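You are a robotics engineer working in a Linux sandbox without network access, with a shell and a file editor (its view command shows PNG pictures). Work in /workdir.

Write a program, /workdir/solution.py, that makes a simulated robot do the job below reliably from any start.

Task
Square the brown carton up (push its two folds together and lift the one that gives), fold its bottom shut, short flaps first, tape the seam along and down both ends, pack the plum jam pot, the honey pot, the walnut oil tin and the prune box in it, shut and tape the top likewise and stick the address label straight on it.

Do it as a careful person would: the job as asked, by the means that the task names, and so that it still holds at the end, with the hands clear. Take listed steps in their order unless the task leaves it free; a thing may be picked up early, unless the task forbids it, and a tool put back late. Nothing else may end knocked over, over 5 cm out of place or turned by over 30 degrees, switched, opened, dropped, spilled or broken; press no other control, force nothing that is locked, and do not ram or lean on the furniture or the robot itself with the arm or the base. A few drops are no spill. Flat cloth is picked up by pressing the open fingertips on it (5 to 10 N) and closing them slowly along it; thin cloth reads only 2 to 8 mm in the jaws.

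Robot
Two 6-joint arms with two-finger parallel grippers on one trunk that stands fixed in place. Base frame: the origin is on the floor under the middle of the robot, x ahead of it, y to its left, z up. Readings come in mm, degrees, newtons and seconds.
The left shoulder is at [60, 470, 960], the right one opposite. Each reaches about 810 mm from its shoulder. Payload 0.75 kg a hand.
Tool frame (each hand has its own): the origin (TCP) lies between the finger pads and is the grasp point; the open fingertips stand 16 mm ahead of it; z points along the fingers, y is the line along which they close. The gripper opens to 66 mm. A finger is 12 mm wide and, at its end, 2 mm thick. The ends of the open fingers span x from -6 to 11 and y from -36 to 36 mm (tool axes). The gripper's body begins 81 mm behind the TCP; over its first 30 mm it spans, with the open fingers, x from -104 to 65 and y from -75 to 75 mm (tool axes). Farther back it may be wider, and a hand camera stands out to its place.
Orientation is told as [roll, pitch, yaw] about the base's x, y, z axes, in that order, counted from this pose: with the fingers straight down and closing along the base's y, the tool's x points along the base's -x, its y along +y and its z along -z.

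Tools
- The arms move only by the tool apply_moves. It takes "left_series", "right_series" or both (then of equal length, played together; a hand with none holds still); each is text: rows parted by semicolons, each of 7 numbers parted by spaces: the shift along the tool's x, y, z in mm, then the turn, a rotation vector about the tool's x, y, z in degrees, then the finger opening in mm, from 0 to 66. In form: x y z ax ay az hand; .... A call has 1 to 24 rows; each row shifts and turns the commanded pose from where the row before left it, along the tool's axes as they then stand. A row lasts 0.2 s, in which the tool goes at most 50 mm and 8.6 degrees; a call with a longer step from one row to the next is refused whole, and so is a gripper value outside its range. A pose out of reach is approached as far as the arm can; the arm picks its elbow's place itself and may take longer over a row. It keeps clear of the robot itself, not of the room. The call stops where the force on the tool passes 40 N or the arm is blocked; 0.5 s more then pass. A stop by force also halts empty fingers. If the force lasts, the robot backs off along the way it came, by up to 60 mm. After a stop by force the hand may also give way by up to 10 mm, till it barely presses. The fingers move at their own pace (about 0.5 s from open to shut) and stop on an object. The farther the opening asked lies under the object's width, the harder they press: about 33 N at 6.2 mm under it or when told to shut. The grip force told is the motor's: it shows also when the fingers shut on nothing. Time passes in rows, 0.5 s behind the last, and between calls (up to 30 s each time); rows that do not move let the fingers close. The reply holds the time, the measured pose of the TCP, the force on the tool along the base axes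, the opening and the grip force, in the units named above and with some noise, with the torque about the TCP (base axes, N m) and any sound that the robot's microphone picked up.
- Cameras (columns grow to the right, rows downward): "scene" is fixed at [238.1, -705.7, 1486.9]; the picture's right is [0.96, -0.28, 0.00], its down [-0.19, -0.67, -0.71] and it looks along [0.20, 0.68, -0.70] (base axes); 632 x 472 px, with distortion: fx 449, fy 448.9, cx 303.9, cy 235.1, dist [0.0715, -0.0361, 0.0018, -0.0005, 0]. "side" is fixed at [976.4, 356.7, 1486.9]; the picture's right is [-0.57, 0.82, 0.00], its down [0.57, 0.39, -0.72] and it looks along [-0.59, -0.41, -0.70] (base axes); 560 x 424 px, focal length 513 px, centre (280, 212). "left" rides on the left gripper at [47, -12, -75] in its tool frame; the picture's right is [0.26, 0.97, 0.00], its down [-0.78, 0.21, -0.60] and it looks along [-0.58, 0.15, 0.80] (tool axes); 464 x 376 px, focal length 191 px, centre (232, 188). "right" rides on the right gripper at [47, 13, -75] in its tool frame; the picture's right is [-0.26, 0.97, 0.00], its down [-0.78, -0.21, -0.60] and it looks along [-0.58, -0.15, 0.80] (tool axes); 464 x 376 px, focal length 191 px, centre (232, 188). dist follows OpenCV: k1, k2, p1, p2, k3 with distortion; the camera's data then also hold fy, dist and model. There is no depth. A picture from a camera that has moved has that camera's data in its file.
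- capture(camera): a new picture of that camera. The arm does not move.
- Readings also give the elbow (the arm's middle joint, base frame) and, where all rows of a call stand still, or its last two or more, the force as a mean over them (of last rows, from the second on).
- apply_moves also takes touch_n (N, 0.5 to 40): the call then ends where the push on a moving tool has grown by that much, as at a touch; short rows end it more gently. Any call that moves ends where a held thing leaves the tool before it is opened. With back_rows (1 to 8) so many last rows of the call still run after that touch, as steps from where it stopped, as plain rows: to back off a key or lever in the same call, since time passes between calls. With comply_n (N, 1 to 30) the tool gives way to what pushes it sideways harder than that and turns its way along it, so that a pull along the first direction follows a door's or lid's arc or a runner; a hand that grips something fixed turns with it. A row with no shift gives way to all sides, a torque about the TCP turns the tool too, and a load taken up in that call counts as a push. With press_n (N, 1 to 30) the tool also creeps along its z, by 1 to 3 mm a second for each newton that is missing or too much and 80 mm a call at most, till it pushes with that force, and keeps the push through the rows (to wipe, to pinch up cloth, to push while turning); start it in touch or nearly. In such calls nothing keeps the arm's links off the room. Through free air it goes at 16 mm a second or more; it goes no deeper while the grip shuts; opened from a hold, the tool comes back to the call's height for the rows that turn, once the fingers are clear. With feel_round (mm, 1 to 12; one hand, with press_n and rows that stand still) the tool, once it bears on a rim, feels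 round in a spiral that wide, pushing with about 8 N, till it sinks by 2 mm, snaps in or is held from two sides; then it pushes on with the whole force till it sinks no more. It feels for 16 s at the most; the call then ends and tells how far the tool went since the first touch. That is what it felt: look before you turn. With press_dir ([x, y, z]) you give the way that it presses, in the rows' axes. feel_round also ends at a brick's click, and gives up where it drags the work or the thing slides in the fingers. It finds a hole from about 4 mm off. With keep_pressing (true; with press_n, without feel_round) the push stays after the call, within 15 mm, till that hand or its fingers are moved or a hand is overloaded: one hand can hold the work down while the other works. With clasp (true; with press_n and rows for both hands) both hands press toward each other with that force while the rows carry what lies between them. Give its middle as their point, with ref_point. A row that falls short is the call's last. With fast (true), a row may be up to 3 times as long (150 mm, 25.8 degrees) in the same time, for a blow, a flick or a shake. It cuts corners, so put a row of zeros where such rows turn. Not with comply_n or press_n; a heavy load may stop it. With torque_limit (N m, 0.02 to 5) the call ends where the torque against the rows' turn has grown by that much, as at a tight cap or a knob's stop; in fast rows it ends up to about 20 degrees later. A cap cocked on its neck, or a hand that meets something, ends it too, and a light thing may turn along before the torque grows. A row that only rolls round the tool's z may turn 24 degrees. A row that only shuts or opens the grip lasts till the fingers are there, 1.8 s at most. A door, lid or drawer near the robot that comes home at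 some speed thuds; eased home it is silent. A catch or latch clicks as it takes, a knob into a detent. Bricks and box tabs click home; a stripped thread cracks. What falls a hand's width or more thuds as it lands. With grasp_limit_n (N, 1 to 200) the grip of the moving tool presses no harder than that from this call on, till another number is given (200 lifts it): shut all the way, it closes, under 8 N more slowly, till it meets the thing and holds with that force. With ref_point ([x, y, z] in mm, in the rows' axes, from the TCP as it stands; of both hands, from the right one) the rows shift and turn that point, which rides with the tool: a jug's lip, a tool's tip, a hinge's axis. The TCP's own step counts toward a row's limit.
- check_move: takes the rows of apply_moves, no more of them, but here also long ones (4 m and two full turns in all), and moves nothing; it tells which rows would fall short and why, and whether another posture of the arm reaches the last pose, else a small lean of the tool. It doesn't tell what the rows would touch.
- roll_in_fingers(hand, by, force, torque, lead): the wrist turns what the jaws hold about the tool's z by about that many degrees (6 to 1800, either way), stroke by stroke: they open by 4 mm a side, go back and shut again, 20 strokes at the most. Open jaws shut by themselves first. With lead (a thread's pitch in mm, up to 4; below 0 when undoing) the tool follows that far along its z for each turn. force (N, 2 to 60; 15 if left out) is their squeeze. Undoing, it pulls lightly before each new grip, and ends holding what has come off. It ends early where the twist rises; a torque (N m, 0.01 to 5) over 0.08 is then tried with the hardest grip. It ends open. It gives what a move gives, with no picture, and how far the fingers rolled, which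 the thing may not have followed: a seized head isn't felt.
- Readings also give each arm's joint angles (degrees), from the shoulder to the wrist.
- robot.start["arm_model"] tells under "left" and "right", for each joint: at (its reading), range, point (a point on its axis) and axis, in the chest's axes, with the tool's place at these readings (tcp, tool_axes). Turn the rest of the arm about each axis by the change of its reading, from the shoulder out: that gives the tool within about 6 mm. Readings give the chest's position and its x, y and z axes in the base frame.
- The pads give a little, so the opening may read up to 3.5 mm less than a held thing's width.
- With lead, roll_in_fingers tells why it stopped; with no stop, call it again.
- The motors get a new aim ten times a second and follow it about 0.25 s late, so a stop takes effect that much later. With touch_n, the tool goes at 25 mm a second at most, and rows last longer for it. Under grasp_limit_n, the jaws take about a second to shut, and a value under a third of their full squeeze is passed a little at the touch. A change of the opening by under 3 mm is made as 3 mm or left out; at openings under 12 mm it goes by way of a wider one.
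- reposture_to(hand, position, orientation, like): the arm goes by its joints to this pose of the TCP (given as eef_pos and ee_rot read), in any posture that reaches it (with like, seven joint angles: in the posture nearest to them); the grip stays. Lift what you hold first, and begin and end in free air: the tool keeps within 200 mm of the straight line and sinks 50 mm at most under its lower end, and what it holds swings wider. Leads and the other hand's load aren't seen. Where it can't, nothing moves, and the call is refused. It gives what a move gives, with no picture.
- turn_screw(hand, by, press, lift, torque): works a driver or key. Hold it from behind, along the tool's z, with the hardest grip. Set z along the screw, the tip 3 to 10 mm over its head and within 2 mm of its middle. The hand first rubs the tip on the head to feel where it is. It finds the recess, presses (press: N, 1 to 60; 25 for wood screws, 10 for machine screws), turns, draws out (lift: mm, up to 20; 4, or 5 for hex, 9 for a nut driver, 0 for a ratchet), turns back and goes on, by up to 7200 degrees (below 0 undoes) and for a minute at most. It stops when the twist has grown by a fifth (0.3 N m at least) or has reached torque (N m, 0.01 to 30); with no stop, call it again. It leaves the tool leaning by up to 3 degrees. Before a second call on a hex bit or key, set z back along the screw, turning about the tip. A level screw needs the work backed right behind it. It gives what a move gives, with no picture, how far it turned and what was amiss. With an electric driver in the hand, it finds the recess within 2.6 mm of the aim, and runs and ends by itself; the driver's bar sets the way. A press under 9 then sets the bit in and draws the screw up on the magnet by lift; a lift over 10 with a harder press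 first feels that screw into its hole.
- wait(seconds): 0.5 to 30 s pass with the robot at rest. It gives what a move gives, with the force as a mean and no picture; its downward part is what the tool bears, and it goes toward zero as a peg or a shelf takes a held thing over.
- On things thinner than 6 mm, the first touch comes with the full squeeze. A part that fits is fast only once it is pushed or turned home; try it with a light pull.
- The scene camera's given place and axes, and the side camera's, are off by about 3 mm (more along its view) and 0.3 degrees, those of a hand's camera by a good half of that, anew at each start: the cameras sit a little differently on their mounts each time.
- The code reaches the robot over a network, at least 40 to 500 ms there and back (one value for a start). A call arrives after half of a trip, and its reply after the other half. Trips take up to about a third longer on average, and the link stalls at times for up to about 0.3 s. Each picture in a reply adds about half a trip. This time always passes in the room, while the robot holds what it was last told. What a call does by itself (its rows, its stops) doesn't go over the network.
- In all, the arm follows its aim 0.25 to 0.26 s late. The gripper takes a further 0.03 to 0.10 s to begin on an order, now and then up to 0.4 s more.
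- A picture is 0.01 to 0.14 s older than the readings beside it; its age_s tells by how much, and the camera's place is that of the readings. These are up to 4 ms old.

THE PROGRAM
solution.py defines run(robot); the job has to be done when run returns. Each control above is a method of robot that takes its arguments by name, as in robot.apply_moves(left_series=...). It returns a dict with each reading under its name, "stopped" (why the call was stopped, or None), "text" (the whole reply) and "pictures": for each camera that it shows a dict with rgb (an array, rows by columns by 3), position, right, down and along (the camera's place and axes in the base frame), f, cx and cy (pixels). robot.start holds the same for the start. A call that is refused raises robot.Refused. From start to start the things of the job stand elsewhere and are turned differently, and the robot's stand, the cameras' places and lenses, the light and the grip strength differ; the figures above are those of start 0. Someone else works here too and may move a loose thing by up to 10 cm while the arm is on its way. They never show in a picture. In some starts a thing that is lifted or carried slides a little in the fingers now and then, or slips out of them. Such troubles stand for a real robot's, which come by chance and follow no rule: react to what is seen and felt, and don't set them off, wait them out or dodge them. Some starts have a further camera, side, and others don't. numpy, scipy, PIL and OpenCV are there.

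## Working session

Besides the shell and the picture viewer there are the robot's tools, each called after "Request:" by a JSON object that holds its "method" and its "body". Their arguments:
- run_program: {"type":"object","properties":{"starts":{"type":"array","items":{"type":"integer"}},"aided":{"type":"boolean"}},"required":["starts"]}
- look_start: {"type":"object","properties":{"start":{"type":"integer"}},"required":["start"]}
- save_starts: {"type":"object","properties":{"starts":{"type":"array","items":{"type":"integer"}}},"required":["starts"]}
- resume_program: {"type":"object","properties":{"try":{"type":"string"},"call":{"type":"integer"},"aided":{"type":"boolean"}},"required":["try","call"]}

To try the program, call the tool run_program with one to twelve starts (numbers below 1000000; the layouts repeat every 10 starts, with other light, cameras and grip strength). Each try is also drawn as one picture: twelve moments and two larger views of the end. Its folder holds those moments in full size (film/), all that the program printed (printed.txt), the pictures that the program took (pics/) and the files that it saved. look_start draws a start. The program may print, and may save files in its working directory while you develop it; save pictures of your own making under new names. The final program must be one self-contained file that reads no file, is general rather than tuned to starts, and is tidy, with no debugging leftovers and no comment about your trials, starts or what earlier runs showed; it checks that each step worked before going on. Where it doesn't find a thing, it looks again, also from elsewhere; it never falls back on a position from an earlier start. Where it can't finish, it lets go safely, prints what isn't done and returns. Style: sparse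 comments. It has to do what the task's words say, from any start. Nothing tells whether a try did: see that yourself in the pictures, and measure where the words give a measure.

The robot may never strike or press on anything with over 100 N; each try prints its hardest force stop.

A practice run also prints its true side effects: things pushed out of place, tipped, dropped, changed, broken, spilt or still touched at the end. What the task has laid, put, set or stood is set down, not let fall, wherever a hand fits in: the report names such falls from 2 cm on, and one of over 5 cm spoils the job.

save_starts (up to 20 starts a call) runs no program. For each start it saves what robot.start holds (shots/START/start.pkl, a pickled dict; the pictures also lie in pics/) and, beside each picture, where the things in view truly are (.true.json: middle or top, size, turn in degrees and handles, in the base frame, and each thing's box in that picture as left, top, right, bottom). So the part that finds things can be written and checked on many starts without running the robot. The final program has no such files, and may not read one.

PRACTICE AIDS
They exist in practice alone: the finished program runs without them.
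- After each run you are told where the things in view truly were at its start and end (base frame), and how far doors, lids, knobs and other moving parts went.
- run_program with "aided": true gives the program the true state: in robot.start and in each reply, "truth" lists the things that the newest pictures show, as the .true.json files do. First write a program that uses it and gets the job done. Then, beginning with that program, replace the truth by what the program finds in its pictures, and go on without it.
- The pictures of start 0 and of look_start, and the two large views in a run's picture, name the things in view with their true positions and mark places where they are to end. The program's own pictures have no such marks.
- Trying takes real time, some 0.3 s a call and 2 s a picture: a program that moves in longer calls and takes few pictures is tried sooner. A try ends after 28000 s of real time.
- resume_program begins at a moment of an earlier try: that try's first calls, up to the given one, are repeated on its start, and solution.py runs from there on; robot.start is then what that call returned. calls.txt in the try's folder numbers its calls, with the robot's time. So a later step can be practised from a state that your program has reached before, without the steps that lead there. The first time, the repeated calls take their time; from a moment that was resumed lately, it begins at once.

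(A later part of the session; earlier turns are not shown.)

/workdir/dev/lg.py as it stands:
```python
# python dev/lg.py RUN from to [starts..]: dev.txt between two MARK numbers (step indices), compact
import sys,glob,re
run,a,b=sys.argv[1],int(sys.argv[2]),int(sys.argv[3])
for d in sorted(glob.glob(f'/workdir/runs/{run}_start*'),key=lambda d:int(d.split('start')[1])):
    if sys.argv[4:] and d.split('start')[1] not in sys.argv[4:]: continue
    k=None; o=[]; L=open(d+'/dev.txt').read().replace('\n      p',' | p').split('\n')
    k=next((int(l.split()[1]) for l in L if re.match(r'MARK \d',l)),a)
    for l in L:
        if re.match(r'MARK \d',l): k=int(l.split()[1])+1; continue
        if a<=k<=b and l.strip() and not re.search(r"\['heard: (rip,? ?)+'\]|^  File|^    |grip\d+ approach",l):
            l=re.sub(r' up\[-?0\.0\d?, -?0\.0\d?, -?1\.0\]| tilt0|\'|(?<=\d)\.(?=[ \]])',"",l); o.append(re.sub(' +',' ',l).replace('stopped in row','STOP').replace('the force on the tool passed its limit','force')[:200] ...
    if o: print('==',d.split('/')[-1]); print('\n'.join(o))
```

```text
start 106: the program ran to its end; ended at 1180 s after 910 calls; force stops 0; side effects: none; picture: runs/091_start106/film.png
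truly, at the start (base frame, mm): brown carton middle [437.0, 58.0, 742.0], turned -84.0 degrees; plum jam pot middle [438.0, 317.0, 771.0], turned -175.0 degrees; brown carton inside top [392.0, 54.0, 818.0], turned -84.0 degrees; honey pot middle [326.0, 291.0, 771.0], turned -158.0 degrees; walnut oil tin middle [502.0, 234.0, 770.0], turned -131.0 degrees; prune box middle [528.0, 382.0, 760.0], turned 49.0 degrees; address label middle [413.0, -366.0, 815.0], turned -73.0 degrees; brown carton back bottom flap middle [364.0, -100.0, 751.0], turned to 0.0 degrees (shut 90.0, open 0.0); brown carton front bottom flap middle [348.0, 49.0, 742.0], turned to 0.0 degrees (shut 90.0, open 0.0); brown carton right bottom flap middle [372.0, -135.0, 744.0], turned to -0.0 degrees (shut 90.0, open 0.0); brown carton back wall middle [453.0, -91.0, 751.0], turned to 178.0 degrees (shut 90.0, open 0.0); brown carton left bottom flap middle [348.0, 84.0, 748.0], turned to 0.0 degrees (shut 90.0, open 0.0); brown carton right wall middle [457.0, -126.0, 744.0], turned to 2.0 degrees (shut 90.0, open 0.0); brown carton left wall middle [433.0, 93.0, 748.0], turned to 2.0 degrees (shut 90.0, open 0.0); brown carton back top flap middle [541.0, -81.0, 751.0], turned to 0.0 degrees (shut 90.0, open 0.0); brown carton front top flap middle [525.0, 68.0, 742.0], turned to 0.0 degrees (shut 90.0, open 0.0)
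truly, at the end (base frame, mm): brown carton middle [459.0, -27.0, 792.0], turned -131.0 degrees; address label middle [420.0, 0.0, 845.0], turned -41.0 degrees; brown carton right top flap middle [350.0, -33.0, 839.0], turned to 90.0 degrees (shut 90.0, open 0.0); brown carton back top flap middle [368.0, 45.0, 843.0], turned to 90.0 degrees (shut 90.0, open 0.0); brown carton left top flap middle [449.0, 76.0, 839.0], turned to 90.0 degrees (shut 90.0, open 0.0); brown carton right wall middle [326.0, -63.0, 792.0], turned to 87.6 degrees (shut 90.0, open 0.0); brown carton front top flap middle [431.0, -1.0, 843.0], turned to 90.3 degrees (shut 90.0, open 0.0); brown carton back wall middle [339.0, 70.0, 792.0], turned to 92.4 degrees (shut 90.0, open 0.0); brown carton left wall middle [473.0, 106.0, 792.0], turned to 87.6 degrees (shut 90.0, open 0.0); label feeder middle [438.0, -358.0, 777.0], turned -72.0 degrees; red tape gun middle [674.0, 228.0, 769.0], turned -86.0 degrees
truly, parts that move: brown carton back bottom flap turns from 90 (shut) to 0 (open) degrees: 0 at the start, -93.4 to 90.3 on the way, 90 at the end; brown carton front bottom flap turns from 90 (shut) to 0 (open) degrees: 0 at the start, -72.1 to 90.3 on the way, 90 at the end; brown carton right bottom flap turns from 90 (shut) to 0 (open) degrees: -0 at the start, -20.4 to 114.4 on the way, 89.7 at the end; brown carton back wall turns from 90 (shut) to 0 (open) degrees: 178 at the start, 45 to 178 on the way, 92.4 at the end; brown carton left bottom flap turns from 90 (shut) to 0 (open) degrees: 0 at the start, 0 to 111 on the way, 89.7 at the end; brown carton right wall turns from 90 (shut) to 0 (open) degrees: 2 at the start, 2 to 135 on the way, 87.6 at the end; brown carton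 left wall turns from 90 (shut) to 0 (open) degrees: 2 at the start, 2 to 135 on the way, 87.6 at the end; brown carton back top flap turns from 90 (shut) to 0 (open) degrees: 0 at the start, -78 to 90.3 on the way, 90 at the end
all done

start 107: the program ran to its end; ended at 1140 s after 862 calls; force stops 0; side effects: none; picture: runs/091_start107/film.png
truly, at the start (base frame, mm): brown carton middle [475.0, -4.0, 742.0], turned -83.0 degrees; plum jam pot middle [358.0, 233.0, 771.0], turned -127.0 degrees; brown carton inside top [431.0, -9.0, 818.0], turned -83.0 degrees; honey pot middle [412.0, 340.0, 771.0], turned 138.0 degrees; walnut oil tin middle [478.0, 235.0, 770.0], turned -14.0 degrees; prune box middle [559.0, 338.0, 760.0], turned -125.0 degrees; address label middle [496.0, -357.0, 815.0], turned -87.0 degrees; brown carton front bottom flap middle [387.0, -15.0, 742.0], turned to 0.0 degrees (shut 90.0, open 0.0); brown carton left bottom flap middle [386.0, 21.0, 748.0], turned to 0.0 degrees (shut 90.0, open 0.0); brown carton back bottom flap middle [404.0, -163.0, 751.0], turned to 0.0 degrees (shut 90.0, open 0.0); brown carton left wall middle [471.0, 31.0, 748.0], turned to 2.0 degrees (shut 90.0, open 0.0); brown carton right bottom flap middle [413.0, -198.0, 744.0], turned to -0.0 degrees (shut 90.0, open 0.0); brown carton back wall middle [493.0, -153.0, 751.0], turned to 178.0 degrees (shut 90.0, open 0.0); brown carton left top flap middle [555.0, 41.0, 748.0], turned to 0.0 degrees (shut 90.0, open 0.0); brown carton front top flap middle [563.0, 7.0, 742.0], turned to 0.0 degrees (shut 90.0, open 0.0); brown carton back top flap middle [581.0, -142.0, 751.0], turned to 0.0 degrees (shut 90.0, open 0.0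)
truly, at the end (base frame, mm): brown carton middle [456.0, -12.0, 792.0], turned -130.0 degrees; plum jam pot middle [433.0, 18.0, 774.0], turned -128.0 degrees; brown carton inside top [397.0, 37.0, 748.0], turned -130.0 degrees; honey pot middle [366.0, 68.0, 774.0], turned 116.0 degrees; walnut oil tin middle [437.0, 90.0, 777.0], turned 141.0 degrees; prune box middle [351.0, -13.0, 767.0], turned 141.0 degrees; address label middle [418.0, 11.0, 845.0], turned -40.0 degrees; brown carton right top flap middle [347.0, -22.0, 839.0], turned to 90.0 degrees (shut 90.0, open 0.0); brown carton right wall middle [324.0, -52.0, 792.0], turned to 87.4 degrees (shut 90.0, open 0.0); brown carton back top flap middle [363.0, 56.0, 843.0], turned to 90.0 degrees (shut 90.0, open 0.0); brown carton front top flap middle [427.0, 12.0, 843.0], turned to 90.3 degrees (shut 90.0, open 0.0); brown carton left top flap middle [443.0, 90.0, 839.0], turned to 90.0 degrees (shut 90.0, open 0.0); brown carton right bottom flap middle [347.0, -22.0, 745.0], turned to 89.7 degrees (shut 90.0, open 0.0); brown carton back wall middle [334.0, 81.0, 792.0], turned to 92.6 degrees (shut 90.0, open 0.0); brown carton left wall middle [467.0, 120.0, 792.0], turned to 87.4 degrees (shut 90.0, open 0.0); brown carton front bottom flap middle [427.0, 12.0, 742.0], turned to 90.0 degrees (shut 90.0, open 0.0)
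truly, parts that move: brown carton front bottom flap turns from 90 (shut) to 0 (open) degrees: 0 at the start, -72.7 to 90.3 on the way, 90 at the end; brown carton left bottom flap turns from 90 (shut) to 0 (open) degrees: 0 at the start, -0.3 to 106.4 on the way, 89.7 at the end; brown carton back bottom flap turns from 90 (shut) to 0 (open) degrees: 0 at the start, -89.9 to 90.3 on the way, 90 at the end; brown carton left wall turns from 90 (shut) to 0 (open) degrees: 2 at the start, 2 to 135 on the way, 87.4 at the end; brown carton right bottom flap turns from 90 (shut) to 0 (open) degrees: -0 at the start, -20.6 to 114.2 on the way, 89.7 at the end; brown carton back wall turns from 90 (shut) to 0 (open) degrees: 178 at the start, 45 to 178 on the way, 92.6 at the end; brown carton left top flap turns from 90 (shut) to 0 (open) degrees: 0 at the start, -75.6 to 113.8 on the way, 90 at the end; brown carton front top flap turns from 90 (shut) to 0 (open) degrees: 0 at the start, -78.6 to 90.3 on the way, 90.3 at the end
all done

start 108: the program ran to its end; ended at 1225 s after 904 calls; force stops 0; side effects: none; picture: runs/091_start108/film.png
truly, at the start (base frame, mm): brown carton middle [411.0, 33.0, 742.0], turned -90.0 degrees; plum jam pot middle [374.0, 249.0, 771.0], turned 139.0 degrees; brown carton inside top [367.0, 33.0, 818.0], turned -90.0 degrees; honey pot middle [379.0, 347.0, 771.0], turned -51.0 degrees; walnut oil tin middle [469.0, 249.0, 770.0], turned 35.0 degrees; prune box middle [576.0, 292.0, 760.0], turned 17.0 degrees; address label middle [518.0, -339.0, 815.0], turned -107.0 degrees; brown carton back bottom flap middle [323.0, -117.0, 751.0], turned to 0.0 degrees (shut 90.0, open 0.0); brown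 carton back wall middle [412.0, -116.0, 751.0], turned to 178.0 degrees (shut 90.0, open 0.0); brown carton front bottom flap middle [323.0, 33.0, 742.0], turned to 0.0 degrees (shut 90.0, open 0.0); brown carton left bottom flap middle [326.0, 68.0, 748.0], turned to 0.0 degrees (shut 90.0, open 0.0); brown carton left wall middle [411.0, 69.0, 748.0], turned to 2.0 degrees (shut 90.0, open 0.0); brown carton back top flap middle [501.0, -116.0, 751.0], turned to 0.0 degrees (shut 90.0, open 0.0); brown carton front top flap middle [500.0, 34.0, 742.0], turned to 0.0 degrees (shut 90.0, open 0.0); brown carton left top flap middle [496.0, 69.0, 748.0], turned to 0.0 degrees (shut 90.0, open 0.0); label feeder middle [543.0, -347.0, 777.0], turned -107.0 degrees
truly, at the end (base frame, mm): brown carton middle [446.0, -16.0, 792.0], turned -130.0 degrees; address label middle [408.0, 10.0, 845.0], turned -40.0 degrees; brown carton right top flap middle [336.0, -24.0, 839.0], turned to 90.0 degrees (shut 90.0, open 0.0); brown carton right wall middle [313.0, -54.0, 792.0], turned to 87.5 degrees (shut 90.0, open 0.0); brown carton back top flap middle [353.0, 54.0, 843.0], turned to 90.0 degrees (shut 90.0, open 0.0); brown carton front top flap middle [416.0, 9.0, 843.0], turned to 90.3 degrees (shut 90.0, open 0.0); brown carton left top flap middle [433.0, 87.0, 839.0], turned to 90.0 degrees (shut 90.0, open 0.0); brown carton back wall middle [324.0, 78.0, 792.0], turned to 92.5 degrees (shut 90.0, open 0.0); brown carton left wall middle [457.0, 117.0, 792.0], turned to 87.5 degrees (shut 90.0, open 0.0); brown carton back bottom flap middle [353.0, 54.0, 742.0], turned to 90.0 degrees (shut 90.0, open 0.0); label feeder middle [543.0, -347.0, 777.0], turned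 -107.0 degrees
truly, parts that move: brown carton back bottom flap turns from 90 (shut) to 0 (open) degrees: 0 at the start, -93.5 to 90.3 on the way, 90 at the end; brown carton back wall turns from 90 (shut) to 0 (open) degrees: 178 at the start, 45 to 178 on the way, 92.5 at the end; brown carton front bottom flap turns from 90 (shut) to 0 (open) degrees: 0 at the start, -70.8 to 90.3 on the way, 90 at the end; brown carton left bottom flap turns from 90 (shut) to 0 (open) degrees: 0 at the start, 0 to 111.4 on the way, 89.7 at the end; brown carton left wall turns from 90 (shut) to 0 (open) degrees: 2 at the start, 2 to 135 on the way, 87.5 at the end; brown carton back top flap turns from 90 (shut) to 0 (open) degrees: 0 at the start, -76.6 to 90.3 on the way, 90 at the end; brown carton front top flap turns from 90 (shut) to 0 (open) degrees: 0 at the start, -78.7 to 90.3 on the way, 90.3 at the end; brown carton left top flap turns from 90 (shut) to 0 (open) degrees: 0 at the start, -74.7 to 113.8 on the way, 90 at the end
all done

start 109: the program ran to its end; ended at 1121 s after 841 calls; force stops 0; side effects: none; picture: runs/091_start109/film.png
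truly, at the start (base frame, mm): brown carton middle [444.0, 6.0, 742.0], turned -82.0 degrees; plum jam pot middle [325.0, 234.0, 771.0], turned 32.0 degrees; brown carton inside top [400.0, 0.0, 818.0], turned -82.0 degrees; honey pot middle [423.0, 269.0, 771.0], turned -94.0 degrees; walnut oil tin middle [532.0, 248.0, 770.0], turned 94.0 degrees; prune box middle [423.0, 367.0, 760.0], turned -140.0 degrees; address label middle [530.0, -350.0, 815.0], turned -100.0 degrees; brown carton back bottom flap middle [378.0, -155.0, 751.0], turned to 0.0 degrees (shut 90.0, open 0.0); brown carton right bottom flap middle [387.0, -189.0, 744.0], turned to -0.0 degrees (shut 90.0, open 0.0); brown carton front bottom flap middle [356.0, -7.0, 742.0], turned to 0.0 degrees (shut 90.0, open 0.0); brown carton back wall middle [466.0, -142.0, 751.0], turned to 178.0 degrees (shut 90.0, open 0.0); brown carton left bottom flap middle [355.0, 29.0, 748.0], turned to 0.0 degrees (shut 90.0, open 0.0); brown carton right wall middle [471.0, -177.0, 744.0], turned to 2.0 degrees (shut 90.0, open 0.0); brown carton left wall middle [439.0, 41.0, 748.0], turned to 2.0 degrees (shut 90.0, open 0.0); red tape gun middle [677.0, 216.0, 769.0], turned -85.0 degrees; brown carton back top flap middle [554.0, -129.0, 751.0], turned to 0.0 degrees (shut 90.0, open 0.0)
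truly, at the end (base frame, mm): brown carton middle [458.0, -6.0, 792.0], turned -129.0 degrees; plum jam pot middle [427.0, 17.0, 774.0], turned 71.0 degrees; brown carton inside top [398.0, 42.0, 748.0], turned -129.0 degrees; honey pot middle [367.0, 72.0, 774.0], turned -175.0 degrees; walnut oil tin middle [439.0, 97.0, 777.0], turned -38.0 degrees; prune box middle [356.0, -6.0, 767.0], turned 142.0 degrees; address label middle [422.0, 17.0, 845.0], turned -40.0 degrees; brown carton right top flap middle [348.0, -17.0, 839.0], turned to 90.0 degrees (shut 90.0, open 0.0); brown carton right wall middle [326.0, -48.0, 792.0], turned to 87.4 degrees (shut 90.0, open 0.0); brown carton back top flap middle [363.0, 61.0, 843.0], turned to 90.0 degrees (shut 90.0, open 0.0); brown carton front top flap middle [428.0, 18.0, 843.0], turned to 90.3 degrees (shut 90.0, open 0.0); brown carton left top flap middle [443.0, 96.0, 839.0], turned to 90.0 degrees (shut 90.0, open 0.0); brown carton back wall middle [334.0, 85.0, 792.0], turned to 92.6 degrees (shut 90.0, open 0.0); brown carton left wall middle [465.0, 127.0, 792.0], turned to 87.4 degrees (shut 90.0, open 0.0); brown carton front bottom flap middle [428.0, 18.0, 742.0], turned to 90.0 degrees (shut 90.0, open 0.0); brown carton back bottom flap middle [363.0, 61.0, 742.0], turned to 90.0 degrees (shut 90.0, open 0.0)
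truly, parts that move: brown carton back bottom flap turns from 90 (shut) to 0 (open) degrees: 0 at the start, -93.9 to 90.3 on the way, 90 at the end; brown carton right bottom flap turns from 90 (shut) to 0 (open) degrees: -0 at the start, -17.9 to 113.3 on the way, 89.7 at the end; brown carton front bottom flap turns from 90 (shut) to 0 (open) degrees: 0 at the start, -72.7 to 90.3 on the way, 90 at the end; brown carton back wall turns from 90 (shut) to 0 (open) degrees: 178 at the start, 45 to 178 on the way, 92.6 at the end; brown carton left bottom flap turns from 90 (shut) to 0 (open) degrees: 0 at the start, 0 to 111.3 on the way, 89.7 at the end; brown carton right wall turns from 90 (shut) to 0 (open) degrees: 2 at the start, 2 to 135 on the way, 87.4 at the end; brown carton left wall turns from 90 (shut) to 0 (open) degrees: 2 at the start, 2 to 135 on the way, 87.4 at the end; brown carton back top flap turns from 90 (shut) to 0 (open) degrees: 0 at the start, -78.4 to 90.3 on the way, 90 at the end
all done

start 110: the program ran to its end; ended at 1598 s after 931 calls; force stops 0; side effects: none; picture: runs/091_start110/film.png
truly, at the start (base frame, mm): brown carton middle [469.0, 26.0, 742.0], turned -91.0 degrees; plum jam pot middle [469.0, 216.0, 771.0], turned -115.0 degrees; brown carton inside top [424.0, 26.0, 818.0], turned -91.0 degrees; honey pot middle [355.0, 342.0, 771.0], turned 12.0 degrees; walnut oil tin middle [372.0, 255.0, 770.0], turned -86.0 degrees; prune box middle [448.0, 350.0, 760.0], turned 174.0 degrees; address label middle [397.0, -390.0, 815.0], turned -80.0 degrees; brown carton back bottom flap middle [378.0, -123.0, 751.0], turned to 0.0 degrees (shut 90.0, open 0.0); brown carton right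 bottom flap middle [382.0, -159.0, 744.0], turned to -0.0 degrees (shut 90.0, open 0.0); brown carton front bottom flap middle [380.0, 27.0, 742.0], turned to 0.0 degrees (shut 90.0, open 0.0); brown carton left bottom flap middle [384.0, 62.0, 748.0], turned to 0.0 degrees (shut 90.0, open 0.0); brown carton back wall middle [467.0, -124.0, 751.0], turned to 178.0 degrees (shut 90.0, open 0.0); brown carton right wall middle [467.0, -160.0, 744.0], turned to 2.0 degrees (shut 90.0, open 0.0); brown carton left wall middle [469.0, 61.0, 748.0], turned to 2.0 degrees (shut 90.0, open 0.0); brown carton back top flap middle [556.0, -125.0, 751.0], turned to 0.0 degrees (shut 90.0, open 0.0); brown carton left top flap middle [554.0, 60.0, 748.0], turned to 0.0 degrees (shut 90.0, open 0.0)
truly, at the end (base frame, mm): brown carton middle [455.0, -13.0, 792.0], turned -129.0 degrees; address label middle [416.0, 11.0, 845.0], turned -39.0 degrees; brown carton right top flap middle [345.0, -24.0, 839.0], turned to 90.0 degrees (shut 90.0, open 0.0); brown carton right wall middle [323.0, -55.0, 792.0], turned to 87.5 degrees (shut 90.0, open 0.0); brown carton back top flap middle [361.0, 54.0, 843.0], turned to 89.9 degrees (shut 90.0, open 0.0); brown carton front top flap middle [425.0, 11.0, 843.0], turned to 90.3 degrees (shut 90.0, open 0.0); brown carton left top flap middle [440.0, 89.0, 839.0], turned to 90.0 degrees (shut 90.0, open 0.0); brown carton back wall middle [331.0, 78.0, 792.0], turned to 92.5 degrees (shut 90.0, open 0.0); brown carton left wall middle [462.0, 120.0, 792.0], turned to 87.5 degrees (shut 90.0, open 0.0); label feeder middle [423.0, -385.0, 777.0], turned -80.0 degrees
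truly, parts that move: brown carton back bottom flap turns from 90 (shut) to 0 (open) degrees: 0 at the start, -94.2 to 90.3 on the way, 90 at the end; brown carton right bottom flap turns from 90 (shut) to 0 (open) degrees: -0 at the start, -20 to 114.1 on the way, 89.7 at the end; brown carton front bottom flap turns from 90 (shut) to 0 (open) degrees: 0 at the start, -72.2 to 90.3 on the way, 90 at the end; brown carton left bottom flap turns from 90 (shut) to 0 (open) degrees: 0 at the start, 0 to 110.9 on the way, 89.7 at the end; brown carton back wall turns from 90 (shut) to 0 (open) degrees: 178 at the start, 45 to 178 on the way, 92.5 at the end; brown carton right wall turns from 90 (shut) to 0 (open) degrees: 2 at the start, 2 to 135 on the way, 87.5 at the end; brown carton left wall turns from 90 (shut) to 0 (open) degrees: 2 at the start, 2 to 135 on the way, 87.5 at the end; brown carton back top flap turns from 90 (shut) to 0 (open) degrees: 0 at the start, -75.9 to 90.3 on the way, 89.9 at the end
all done

start 118: the program ran to its end; ended at 1186 s after 913 calls; force stops 0; side effects: none; picture: runs/091_start118/film.png
truly, at the start (base frame, mm): brown carton middle [411.0, 33.0, 742.0], turned -90.0 degrees; plum jam pot middle [374.0, 249.0, 771.0], turned 139.0 degrees; brown carton inside top [367.0, 33.0, 818.0], turned -90.0 degrees; honey pot middle [379.0, 347.0, 771.0], turned -51.0 degrees; walnut oil tin middle [469.0, 249.0, 770.0], turned 35.0 degrees; prune box middle [576.0, 292.0, 760.0], turned 17.0 degrees; address label middle [518.0, -339.0, 815.0], turned -107.0 degrees; brown carton back bottom flap middle [323.0, -117.0, 751.0], turned to 0.0 degrees (shut 90.0, open 0.0); brown carton front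 bottom flap middle [323.0, 33.0, 742.0], turned to 0.0 degrees (shut 90.0, open 0.0); brown carton back wall middle [412.0, -116.0, 751.0], turned to 178.0 degrees (shut 90.0, open 0.0); brown carton left bottom flap middle [326.0, 68.0, 748.0], turned to 0.0 degrees (shut 90.0, open 0.0); brown carton left wall middle [411.0, 69.0, 748.0], turned to 2.0 degrees (shut 90.0, open 0.0); brown carton back top flap middle [501.0, -116.0, 751.0], turned to 0.0 degrees (shut 90.0, open 0.0); brown carton front top flap middle [500.0, 34.0, 742.0], turned to 0.0 degrees (shut 90.0, open 0.0); brown carton left top flap middle [496.0, 69.0, 748.0], turned to 0.0 degrees (shut 90.0, open 0.0); label feeder middle [543.0, -347.0, 777.0], turned -107.0 degrees
truly, at the end (base frame, mm): brown carton middle [447.0, -18.0, 792.0], turned -130.0 degrees; address label middle [410.0, 7.0, 845.0], turned -39.0 degrees; brown carton right top flap middle [337.0, -26.0, 839.0], turned to 90.0 degrees (shut 90.0, open 0.0); brown carton right wall middle [314.0, -56.0, 792.0], turned to 87.4 degrees (shut 90.0, open 0.0); brown carton back top flap middle [354.0, 51.0, 843.0], turned to 90.0 degrees (shut 90.0, open 0.0); brown carton front top flap middle [418.0, 7.0, 843.0], turned to 90.3 degrees (shut 90.0, open 0.0); brown carton left top flap middle [435.0, 84.0, 839.0], turned to 90.0 degrees (shut 90.0, open 0.0); brown carton back wall middle [325.0, 76.0, 792.0], turned to 92.6 degrees (shut 90.0, open 0.0); brown carton left wall middle [458.0, 115.0, 792.0], turned to 87.4 degrees (shut 90.0, open 0.0); brown carton back bottom flap middle [354.0, 51.0, 742.0], turned to 90.0 degrees (shut 90.0, open 0.0); label feeder middle [543.0, -347.0, 777.0], turned -107.0 degrees
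truly, parts that move: brown carton back bottom flap turns from 90 (shut) to 0 (open) degrees: 0 at the start, -91.3 to 90.3 on the way, 90 at the end; brown carton front bottom flap turns from 90 (shut) to 0 (open) degrees: 0 at the start, -71.8 to 90.3 on the way, 90 at the end; brown carton back wall turns from 90 (shut) to 0 (open) degrees: 178 at the start, 45 to 178 on the way, 92.6 at the end; brown carton left bottom flap turns from 90 (shut) to 0 (open) degrees: 0 at the start, 0 to 110.2 on the way, 89.7 at the end; brown carton left wall turns from 90 (shut) to 0 (open) degrees: 2 at the start, 2 to 135 on the way, 87.4 at the end; brown carton back top flap turns from 90 (shut) to 0 (open) degrees: 0 at the start, -75.3 to 90.3 on the way, 90 at the end; brown carton front top flap turns from 90 (shut) to 0 (open) degrees: 0 at the start, -80.7 to 90.3 on the way, 90.3 at the end; brown carton left top flap turns from 90 (shut) to 0 (open) degrees: 0 at the start, -75.3 to 111.5 on the way, 90 at the end
all done
```

```bash
cd /workdir && ls && wc -l src/*.py && python dev/lg.py 091 2 3 100 103 | cut -c1-220 | head -150
```

```text
dev
old
pics
runs
shots
solution.py
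src
start0
tmp
   136 src/a_geometry.py
   355 src/b_arm.py
   136 src/c_camera.py
   170 src/c_edges.py
    81 src/d_carton.py
   125 src/d_things.py
   112 src/e_travel.py
   208 src/f_sight.py
   173 src/g_square.py
   160 src/h_shut.py
   177 src/i_tape.py
   125 src/j_turn.py
   133 src/k_pack.py
    90 src/l_label.py
    35 src/m_job.py
  2216 total
== 091_start100
L226 fold_short_flaps:74 q0.43/0.43 n72 err[-0.7, 0.8, 0.1] yaw0.1 sh0.3 {fb: 10, rb: 7} worst12 BAD | p[377.5 39.9 866.4] az45.5 sh89 fb=-36 bb=-38 rb=-7
L240 fold_short_flaps:79 q0.47 n85 err[-0.3, 0.9, 0.0] yaw-0.5 sh0.9 {fb: 8} worst11 BAD | p[379.5 42 866.5] az46.3 sh88 fb=-36 bb=-38 lb=57 rb=58
MARK - fold_long_flaps 241
L255 fold_first_flap:112 q0.54 n53 err[0.4, 0.3, 0.2] yaw0.6 sh-0.5 {fb: 8} worst12 BAD | p[379.5 41.9 866.3] az46.4 sh88 fb=-36 bb=-38 lb=57 rb=58
L271 fold_first_flap:116 q0.40/0.40 n31 err[-0.6, 1.5, 0.2] yaw0.0 sh-0.1 {fb: 12, bb: -5, lb: -6, rb: -6} worst15 BAD | p[382.2 38.8 866.3] az46.2 sh87 ft=-2 fb=-40 bb=52 lb=96 rb=96
L280 fold_first_flap:122 q0.58 n77 err[0.0, 0.4, 0.2] yaw0.3 sh0.1 {fb: 6} worst8 | p[380.5 40.6 866.3] az46.4 sh87 fb=-36 bb=90 lb=90 rb=90
L300 fold_second_flap:131 q0.49 n71 err[0.1, 0.2, 0.2] yaw1.0 sh-0.5 worst6 | p[383.8 40.1 866.3] az46.5 sh88 ft=-3 fb=90 bt=3 bb=90 lb=90 rb=90
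L311 hold_seam:144 q0.53 n94 err[0.6, -0.2, 0.2] yaw1.0 sh-0.6 worst3 | p[380.5 43.3 866.3] az46.3 sh88 fb=90 bb=90 lb=90 rb=90
MARK - take_gun 312
S317 find:132 tape gun [667.8 69.8 769 ] 95 err[2.0, -0.8, 0.0] yaw-0.1
S324 close_in:146 tape gun [665.9 69.9 769 ] 95 err[0.1, -0.8, 0.0] yaw-0.5
 grip328 take_gun:70 l w22.4
MARK - run_tape 330
H335 tape_near_end:101 [174.8 33.3 2.6] g-45.7 w21.7 roller[-146 -10.4 -35.7] TRUE [195.2 33.3 2 ] [ -6.2 -43.1 1.4] roller[-141.1 -0 -55.4]
H348 tape_near_end:106 [172.5 34.6 7.9] g-43.8 w22.0 roller[-114.6 9 19.8] TRUE [196.5 33.6 1.6] [ 1.8 -44.1 3.7] roller[-127 2.4 -7.6]
H355 tape_near_end:109 [175.5 34.6 8.4] g-53.3 w22.8 roller[-103.5 -15.4 -23.6] TRUE [197.8 33.7 1.8] [ 5.2 -45.7 4.4] roller[-126.5 0.6 -47 ]
L367 tape_far_end:115 q0.12/0.12 n9 err[-184.4, -106.2, 0.2] yaw20.0 sh-2.8 {fb: 39, bb: 40} worst243 BAD | p[565.5 149.3 866.3] az27.3 sh90 fb=51 bb=50 lb=87 rb=87
H369 tape_far_end:116 [171.2 33.5 8 ] g-39.8 w21.7 roller[97.8 43.6 -8.7] TRUE [198 33.4 1.2] [ 0.7 -45.9 0.1] roller[ 84.5 23.5 -38.3]
 >> 374 None [heard: snap]
H385 tape_far_end:122 [165.1 34.5 2.5] g-27.5 w21.7 roller[ 73.5 40.6 -20.2] TRUE [198.6 32.7 1.5] [ 0.9 -46 0.3] roller[ 35.7 -15 -35.6]
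MARK - return_gun 387
H389 return_gun:133 [165 33.7 5.3] g-14.4 w21.7 roller[181 41.3 60.5] TRUE [198.7 32.6 1.1] [ 0.3 -45.6 -0.2] roller[158.9 -61.9 40.5]
 >> 391 STOP 4 (left hand): force a []
 >> 393 STOP 7 (left hand): force a []
 >> 395 STOP 5 (left hand): force a []
 >> 397 STOP 5 (left hand): force a []
 >> 399 STOP 5 (left hand): force a []
 >> 401 STOP 9 (left hand): force a []
S405 return_gun:141 tape gun UNSEEN
S408 find:132 tape gun UNSEEN
S411 find:132 tape gun UNSEEN
S414 find:132 tape gun UNSEEN
S417 find:132 tape gun UNSEEN
S420 find:132 tape gun UNSEEN
FAILED tape the bottom at 420: Failure(the tape gun is not to be found) File "/workdir/dev/job.py", line 134, in main
== 091_start103
L242 fold_short_flaps:74 q0.52 n125 err[-1.0, 0.2, 0.1] yaw0.2 sh0.4 {fb: 5, rb: 7} worst9 | p[376.8 38.7 866.4] az45.5 sh89 fb=-37 bb=-38 rb=-7
L257 fold_short_flaps:79 q0.51 n145 err[-0.9, -0.2, 0.0] yaw-0.3 sh0.7 {fb: 7} worst10 BAD | p[379 40.4 866.5] az46.0 sh88 fb=-37 bb=-38 lb=57 rb=57
MARK - fold_long_flaps 258
L272 fold_first_flap:112 q0.51 n108 err[-0.5, 0.1, 0.1] yaw0.3 sh-0.2 {fb: 8} worst10 BAD | p[379 40.4 866.4] az46.0 sh88 fb=-37 bb=-38 lb=57 rb=57
L289 fold_first_flap:116 q0.51 n70 err[-3.8, 4.4, 0.2] yaw-1.4 sh1.2 {fb: 12, lb: -7, rb: -6} worst15 BAD | p[382.1 35.9 866.3] az46.2 sh88 ft=-4 fb=-42 bb=52 lb=96 rb=96
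L299 fold_first_flap:122 q0.53 n140 err[-0.6, 0.4, 0.1] yaw0.2 sh-0.0 {fb: 5} worst7 | p[378.4 39.8 866.4] az46.4 sh87 fb=-37 bb=90 lb=90 rb=90
L320 fold_second_flap:131 q0.53 n131 err[-0.5, -0.0, 0.1] yaw0.4 sh-0.4 worst3 | p[373.5 42.6 866.4] az48.3 sh87 fb=90 bb=90 lb=90 rb=90
L332 hold_seam:144 q0.52 n147 err[-0.5, -0.4, 0.2] yaw0.3 sh-0.2 worst3 | p[373.7 42.9 866.3] az48.4 sh87 fb=90 bb=90 lb=90 rb=90
MARK - take_gun 333
S339 find:132 tape gun [631.5 64 769 ] 89 err[1.3, -0.2, 0.0] yaw0.2
S346 close_in:146 tape gun [632.2 63.6 769 ] 90 err[1.9, -0.6, 0.0] yaw0.2
 grip352 take_gun:70 l w22.4
MARK - run_tape 354
H360 tape_near_end:101 [184.5 33.4 3.4] g-54.8 w21.6 roller[-148.7 -41.2 -42.4] TRUE [183.1 34.9 1.7] [ 4.3 -55 -2.9] roller[-145.6 -46.2 -39 ]
H374 tape_near_end:106 [185.4 33.4 5.2] g-53.8 w22.4 roller[-112.3 5.7 5.8] TRUE [183.2 35.4 3 ] [ 1.2 -53.9 4.1] roller[-123.4 3.5 4.8]
H382 tape_near_end:109 [186.2 33.4 4.8] g-54.3 w21.6 roller[-73.5 -1.8 13.1] TRUE [184.5 34 2.7] [ -0.3 -53.9 0.9] roller[-75 -2.1 14.4]
L395 tape_far_end:115 q0.56 n109 err[-0.5, 0.3, 0.3] yaw0.2 sh-0.3 worst2 | p[374.2 42.9 866.2] az48.4 sh87 fb=90 bb=90 lb=90 rb=90
H398 tape_far_end:116 [186 33.7 3.2] g-53.6 w21.9 roller[82 -0.3 12.3] TRUE [185.3 34.4 2.5] [ 1.5 -54.3 2.1] roller[75.2 -3.6 14.6]
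H415 tape_far_end:122 [187.9 31.6 2.6] g-54.4 w23.2 roller[111.7 0.3 -32.7] TRUE [186.6 32.5 1.7] [ -2.5 -54.3 -6.1] roller[126.9 -0.2 -48.7]
 >> 416 None [heard: snap]
MARK - return_gun 417
H420 return_gun:133 [187.9 32 2.8] g-54.9 w23.0 roller[179.3 0.9 53.1] TRUE [186.6 32.9 2.4] [ -2.5 -54.3 -5.6] roller[196.6 2.3 41.6]
S429 return_gun:141 tape gun [639 67.2 769 ] 95 err[1.9, -2.1, 0.0] yaw0.3
L439 come_to_ends:59 q0.49 n93 err[0.3, 0.2, 0.1] yaw-0.5 sh0.5 worst2 | p[373.9 42 866.4] az48.7 sh88 fb=90 bb=90 lb=90 rb=90
TAPED443 False [[0.7, 0.72, 0.34, 0.73], [-0.07, 0.11, 0.64], [], [0.63], [0.79]]
MARK - press_seam 444
L449 press_seam:157 q0.51 n110 err[0.5, -0.2, 0.1] yaw-0.0 sh0.3 worst1 | p[373.8 42 866.4] az48.7 sh88 fb=90 bb=90 lb=90 rb=90
MARK - take_gun 455
S458 find:132 tape gun [639.5 67.2 769 ] 96 err[2.5, -2.1, 0.0] yaw0.9
S461 close_in:146 tape gun [637.8 68.3 769 ] 95 err[0.7, -1.0, 0.0] yaw-0.3
 grip467 take_gun:70 l w23.2
MARK - run_tape 468
H474 tape_near_end:101 [184.2 33 1.4] g-53.6 w21.6 roller[-145.7 -40.8 -37.2] TRUE [183.1 34.4 0.2] [ -3.6 -52.6 1.6] roller[-143.9 -36.3 -36.7]
H488 tape_near_end:106 [184.6 33.2 2.3] g-53.2 w22.4 roller[-113.3 3 5.9] TRUE [184 34.5 0.6] [ -0.4 -53.2 4.9] roller[-125.1 2.5 3.3]
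H496 tape_near_end:109 [185.2 33 2.3] g-53.9 w21.6 roller[-74.3 -2.5 13.9] TRUE [184.4 34.5 -0.5] [ 4.4 -54.1 -1.6] roller[-74.9 -8.4 14.5]
L512 tape_far_end:115 q0.54 n107 err[-0.7, 0.2, 0.2] yaw0.2 sh-0.1 worst2 | p[374.4 41.9 866.3] az48.5 sh88 fb=90 bb=90 lb=90 rb=90
H515 tape_far_end:116 [185.2 33.6 0.1] g-53.2 w21.9 roller[86.5 -2.5 12 ] TRUE [183.7 34.4 -1.1] [ 2.1 -53.4 1.6] roller[80.6 -5.2 14.8]
H532 tape_far_end:122 [187 31 -0.3] g-55.0 w23.0 roller[112.8 -3 -33.2] TRUE [186.1 32.6 -0.5] [ -3.7 -54.5 -5 ] roller[126.9 -0.7 -48.8]
 >> 533 None [heard: snap]
MARK - return_gun 534
H537 return_gun:133 [188.1 32.8 -0.5] g-55.1 w21.9 roller[180.4 0.6 51.3] TRUE [186.6 33.3 -1.1] [ -0.9 -54.7 -1.9] roller[187.2 1.4 47.8]
S546 return_gun:141 tape gun [627.3 64.5 769 ] 94 err[2.3, -1.3, 0.0] yaw0.5
L556 come_to_ends:59 q0.49 n92 err[0.1, 0.4, 0.1] yaw0.0 sh0.5 worst1 | p[373.9 42.2 866.4] az48.9 sh88 fb=90 bb=90 lb=90 rb=90
TAPED560 False [[0.72, 0.71, 0.36, 0.73], [-0.02, 0.05, 0.65], [], [0.62], [0.79]]
MARK - press_seam 561
L566 press_seam:157 q0.52 n110 err[0.6, -0.5, 0.1] yaw-0.1 sh0.4 worst2 | p[373.9 42.2 866.4] az48.9 sh88 fb=90 bb=90 lb=90 rb=90
MARK - take_gun 572
S575 find:132 tape gun [627.7 63.8 769 ] 93 err[2.6, -2.1, 0.0] yaw0.1
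S580 close_in:146 tape gun [626.9 64.1 769 ] 93 err[1.9, -1.7, 0.0] yaw0.1
 grip584 take_gun:70 l w22.7
MARK - run_tape 585
H591 tape_near_end:101 [186 33.4 7.4] g-52.7 w21.9 roller[-148.3 -32.4 -39.5] TRUE [184.1 33.4 4.6] [ 7.3 -53.3 -3.7] roller[-148.3 -41.5 -35.6]
H605 tape_near_end:106 [187.4 33.1 8.3] g-51.8 w22.1 roller[-113.4 4.2 7.2] TRUE [185.2 34.3 6.3] [ 1.1 -52.5 2.6] roller[-121.1 0.1 7 ]
H613 tape_near_end:109 [187.1 33.3 7.9] g-51.8 w21.9 roller[-72.8 -0.8 14.3] TRUE [187.1 35.2 6.1] [ -2.7 -51.8 1.8] roller[-72.8 -0.6 14.1]
L629 tape_far_end:115 q0.55 n109 err[-0.4, -0.0, 0.2] yaw0.1 sh0.0 worst1 | p[374 42.3 866.3] az48.9 sh88 fb=90 bb=90 lb=90 rb=90
H632 tape_far_end:116 [186.9 33.5 6.4] g-50.6 w21.9 roller[87 -1.4 12.5] TRUE [186.3 34.2 5.6] [ 2.2 -51.1 2.1] roller[79.3 -4.3 14.8]
H649 tape_far_end:122 [188.8 31.5 5.4] g-49.7 w23.8 roller[110 6.9 -31.6] TRUE [188 33.1 5.3] [ -0.4 -49.6 -8.1] roller[127.5 5.1 -51.2]
 >> 650 None [heard: snap]
MARK - return_gun 651
H654 return_gun:133 [188.5 31.9 6.6] g-50.6 w23.5 roller[180.2 0.8 56 ] TRUE [187.9 32.4 5.5] [ -0.3 -49.5 -7.1] roller[198.3 1.7 43.3]
S663 return_gun:141 tape gun [632.2 63 769 ] 93 err[1.6, -1.1, 0.0] yaw0.4
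L673 come_to_ends:59 q0.49 n91 err[-0.2, 0.3, 0.1] yaw-0.2 sh0.6 worst2 | p[374 41.3 866.4] az48.9 sh88 fb=90 bb=90 lb=90 rb=90
TAPED677 False [[0.71, 0.69, 0.73], [-0.0, -0.06, 0.65], [], [0.62], [0.78]]
FAILED tape the bottom at 677: Failure(the tape does not show along the seam and down both ends) File "/workdir/dev/job.py", line 134, in main
```

```bash
cd /workdir && cat src/i_tape.py
```

```text
GUN_WEIGHT = 4.5
HANDLE_WIDTH = 21.8
USUAL_HOLD = Pose((183, 33.5, 2), rot_y(-41) @ rot_z(180))


def tape_shown(views, face):
    """By how much the middle of a face is more orange than its sides, in each picture that shows it."""
    patches = face @ (block((-8, 8), (-12, 12), (0, 0), step=3) + np.outer((0, 45, -45), Y)[:, None])
    for view in views:
        seen = view.sample(view.image, patches)
        chroma, free = sum(tones(seen)[1:]), seen[..., 3] > 250
        if unit(view.pose.p - face.p) @ face.R[:, 2] > 0.2 and free[0].mean() > 0.3 and free[1:].mean() > 0.15:
            yield np.median(chroma[0][free[0]]) - np.median(chroma[1:][free[1:]])


class Taping:
    gun_home = None

    def gun_routes(self, gun):
        grasps = [gun @ Pose((182, 33.5, -1), rot_x(-lean) @ rot_y(-slant) @ rot_z(180))
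                  for slant in (36, 29, 22) for lean in (18, 15, 21, 12, 24, 9, 27, 30)]
        grasp = self.roomy(self.left, grasps, 22, elbow=44)[0]
        return [[grasp.ahead(-60) + 20 * Z, grasp]]

    def holds_gun(self):
        return 15 < self.left.width < 28

    def pried(self):
        """By how many degrees a push on the roller has levered the handle askew between the pads."""
        return 3.8 * max(0, self.left.width - HANDLE_WIDTH)

    def flexed(self, hold):
        """The hold as the fixed cameras see it, which takes in how the wrist bends under the gun."""
        def shape(values):
            turned = Pose(hold.p + values[2:], rot_z(values[1]) @ rot_y(values[0]) @ hold.R)
            edges, boxes = THINGS['tape gun'].at(self.left.pose @ turned.inv)
            return edges, boxes + self.carton.boxes()

        match = Match(self.views(), shape, (1.25, 1 + self.pried() / 2, 2, 2, 2), slack=1).fit()
        return Pose(hold.p + match.values[4] * Z, rot_y(match.values[0]) @ hold.R) if match.quality > 0.4 and match.support > 12 else hold

    def check_hold(self):
        """Sees how the gun lies in the fingers."""
        left, last = self.left, self.hold
        require(self.holds_gun(), 'the tape gun has slipped out of the hand')
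        hold = lambda values: Pose(vec(last.p[0], *USUAL_HOLD.p[1:]) + values[3:],
                                   rot_z(values[1]) @ rot_x(values[2]) @ rot_y(values[0]) @ last.R)
        shape = lambda values: THINGS['tape gun'].at(left.pose @ hold(values).inv)
        starts = itertools.product((0, 12, -12), {self.pried(), -self.pried()})
        match = Match([self.view('left', whole=True)], shape, (8, 2, 2, 4, 1, 2), slack=0.3).fit(starts)
        left.unload()
        if match.quality > 0.55:
            self.hold = self.flexed(Pose(hold(match.values).p, rot_y(match.values[0] - 1) @ last.R))
        left.load, left.push_at = self.hold.inv @ GUN, self.hold.inv.p

    def drop_grip(self):
        left = self.left
        self.move(left, (left.aim + left.lag, 45, 0 * Z), rest=3)
        left.unload()
        self.move(left, [left.aim.ahead(-30), left.aim.ahead(-60) + 30 * Z], speed=12)

    def take_gun(self):
        left = self.left
        left.grip = 44
        self.find('tape gun')
        grasp = self.close_in(left, 'tape gun', self.gun_routes, wrist=1)[1]
        self.gun_home = self.gun_home or self.places['tape gun']
        self.move(left, [grasp.ahead(-45), grasp.ahead(-15)], speed=12)
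        self.settle({left: grasp}, tolerance=2)
        self.set_grip(left, 0)
        self.hold = USUAL_HOLD
        if self.holds_gun():
            left.load = self.hold.inv @ GUN
            inward = (left.shoulder - grasp.p) * vec(1, 1, 0)
            drawn = lambda reach, up: grasp + unit(inward) * max(0, norm(inward) - reach) + up * Z
            # The shoulder cannot lift the gun at full stretch.
            self.move(left, [(drawn(615, 8), 0, Z), (drawn(604, 35), 0, GUN_WEIGHT * Z), drawn(598, 80), drawn(560, 200)], speed=10)
        if not self.holds_gun():
            self.drop_grip()
        return self.holds_gun()

    def rolling(self, along, up, slope, forward=0.0, upward=0.0):
        """Waypoint with the roller's axle at this place by the seam and the gun's handle rising at this slope."""
        gun = self.top @ Pose((along, 0, up + 2), rot_x(90) @ rot_z(slope))
        return gun @ self.hold, 0, self.top.R @ vec(forward, 0, GUN_WEIGHT + upward)

    def roll(self, *stations, give=None):
        """Along the direction `give` the aim stays with the roller, so that it bears with the station's push alone."""
        left, roller = self.left, self.hold.inv.p
        for pose, grip, push in (self.rolling(*station) for station in stations):
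            if give is not None:
                levered = sind(self.pried()) * norm(np.cross(left.pose.R @ roller, give)) * np.sign(push @ give)
                pose += give * np.clip((left.pose @ roller - pose @ roller) @ give - levered, -16, 16)
                left.lag -= give * (left.lag @ give)
            self.lead({left: (pose, grip, push)}, free=give)

    def tape_near_end(self):
        left, right, seam = self.left, self.right, self.top.R[:, 0]
        self.travel(left, [self.rolling(*station)[0] for station in
                           ((-150, -42, 95), (-124, 0, 90), (-110, 22, 85), (0, 12, 80), (110, 12, 60), (124, -40, 25))], wrist=1)
        self.check_hold()
        self.settle({left: self.rolling(-140, -47, 95)[0]}, tolerance=2.5)
        self.roll((-127, -47, 95), (-123, -47, 95, 3))
        self.roll((-124, -47, 95, 6), *[(-124, up, 95, 6.5, 2) for up in (-45, -33, -20, -8)], (-124, 1, 95, 5, 2), give=seam)
        self.roll((-122, 8, 94, 1, 2))
        self.check_hold()
        self.roll((-118, 17, 92, 1, 2), (-108, 20, 90, 1, 1), (-98, 14, 88, 1, -3))
        self.roll((-94, 12, 88, 2, -7), (-80, 12, 88, 2, -7), give=Z)
        self.check_hold()
        self.move(right, [(right.aim + 25 * Z, OPEN, 0 * Z), right.aim.ahead(-50) + vec(50, -60, 20)], speed=15)

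    def tape_far_end(self):
        left, right, seam = self.left, self.right, self.top.R[:, 0]
        self.approach(right, 0, [self.anchoring(-50, 50), self.anchoring(-50, 0)])
        self.look(self.carton.but(taped=(self.end,)))
        self.check_hold()
        self.lead({right: [self.anchoring(-50, 22), (self.anchoring(-50, 6), 0, -4 * Z)]})
        self.press({right: -11 * Z})
        self.roll((98, 12, 60, 2, -6), (108, 12, 54, 2, -6), give=Z)
        self.roll((120, 13, 44, 2, -2), (134, 6, 35, 1, -1), (134, -9, 31, 0, -1), (126, -11, 30, -1, -1))
        self.roll((124, -10, 30, -4), *[(124, up, 30, -7, -1) for up in (-8, -19, -31, -42)], give=seam)
        self.check_hold()
        self.move(left, [self.rolling(*station) for station in ((150, -42, 35), (185, -25, 42), (180, 55, 42))], speed=10)
        self.back_off(right)

    def run_tape(self):
        self.tape_near_end()
        self.roll(*[(along, 12, slope, 2, -7) for along, slope in ((-55, 85), (-28, 85), (0, 85), (30, 80), (60, 72), (85, 66))], give=Z)
        self.tape_far_end()

    def return_gun(self):
        left = self.left
        self.check_hold()
        places = [self.gun_home @ Pose(-shift * Y, rot_z(-turn)) @ Pose(self.hold.p, rot_x(-lean) @ self.hold.R)
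                  for lean in range(6, 28, 3) for turn in (0, 3, 6) for shift in (0, 8, 16)]
        place = self.roomy(left, places, 16)[0]
        self.travel(left, [place + 120 * Z, place], wrist=1)
        self.lead({left: [place + up * Z for up in (60, 30, 14, 6)]})
        self.move(left, (place + left.lag, 0, 0 * Z), rest=1)
        self.drop_grip()
        self.spot('tape gun', [self.view('left')]) or self.find('tape gun')

    def is_taped(self):
        """Looks at both ends and at the seam."""
        self.assume(self.carton.but(taped=(self.end,)))
        self.come_to_ends()
        faces = [Pose((along, 0, 2)) for along in (-80, 0, 80)] + [Pose((113.5 * sign, 0, -18), rot_y(90 * sign)) for sign in (1, -1)]
        shown = lambda: [max(tape_shown(self.pictures, self.top @ face), default=0) > 0.2 for face in faces]
        if not all(shown()[:3]):
            self.pictures.append(self.peer(self.left, self.top.p, 230))
        return all(shown())

    def press_seam(self):
        """Holds the carton for another strip of tape."""
        self.centre()
        self.park(self.left)
        if self.expect(90, *LONG):
            self.approach(self.right, OPEN, [self.holding(0, up, OPEN, 0)[0] for up in (60, 5)])
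            self.lead({self.right: [self.holding(0, 25, OPEN, 0), self.holding(0, 7, OPEN, 6)]})
            self.press({self.right: -20 * Z}, rest=1)
        else:
            persist(self.fold_long_flaps, 'the long flaps do not fold')

    def tape(self):
        for attempt in range(3):
            if attempt:
                self.press_seam()
            persist(self.take_gun, 'the tape gun does not stay in the hand')
            try:
                self.run_tape()
            except Failure:
                self.move(self.left, (self.left.aim.ahead(-30) + 50 * Z, 0, GUN_WEIGHT * Z), speed=10)
                self.back_off(self.right)
            self.return_gun()
            if self.is_taped():
                return
        raise Failure('the tape does not show along the seam and down both ends')
```

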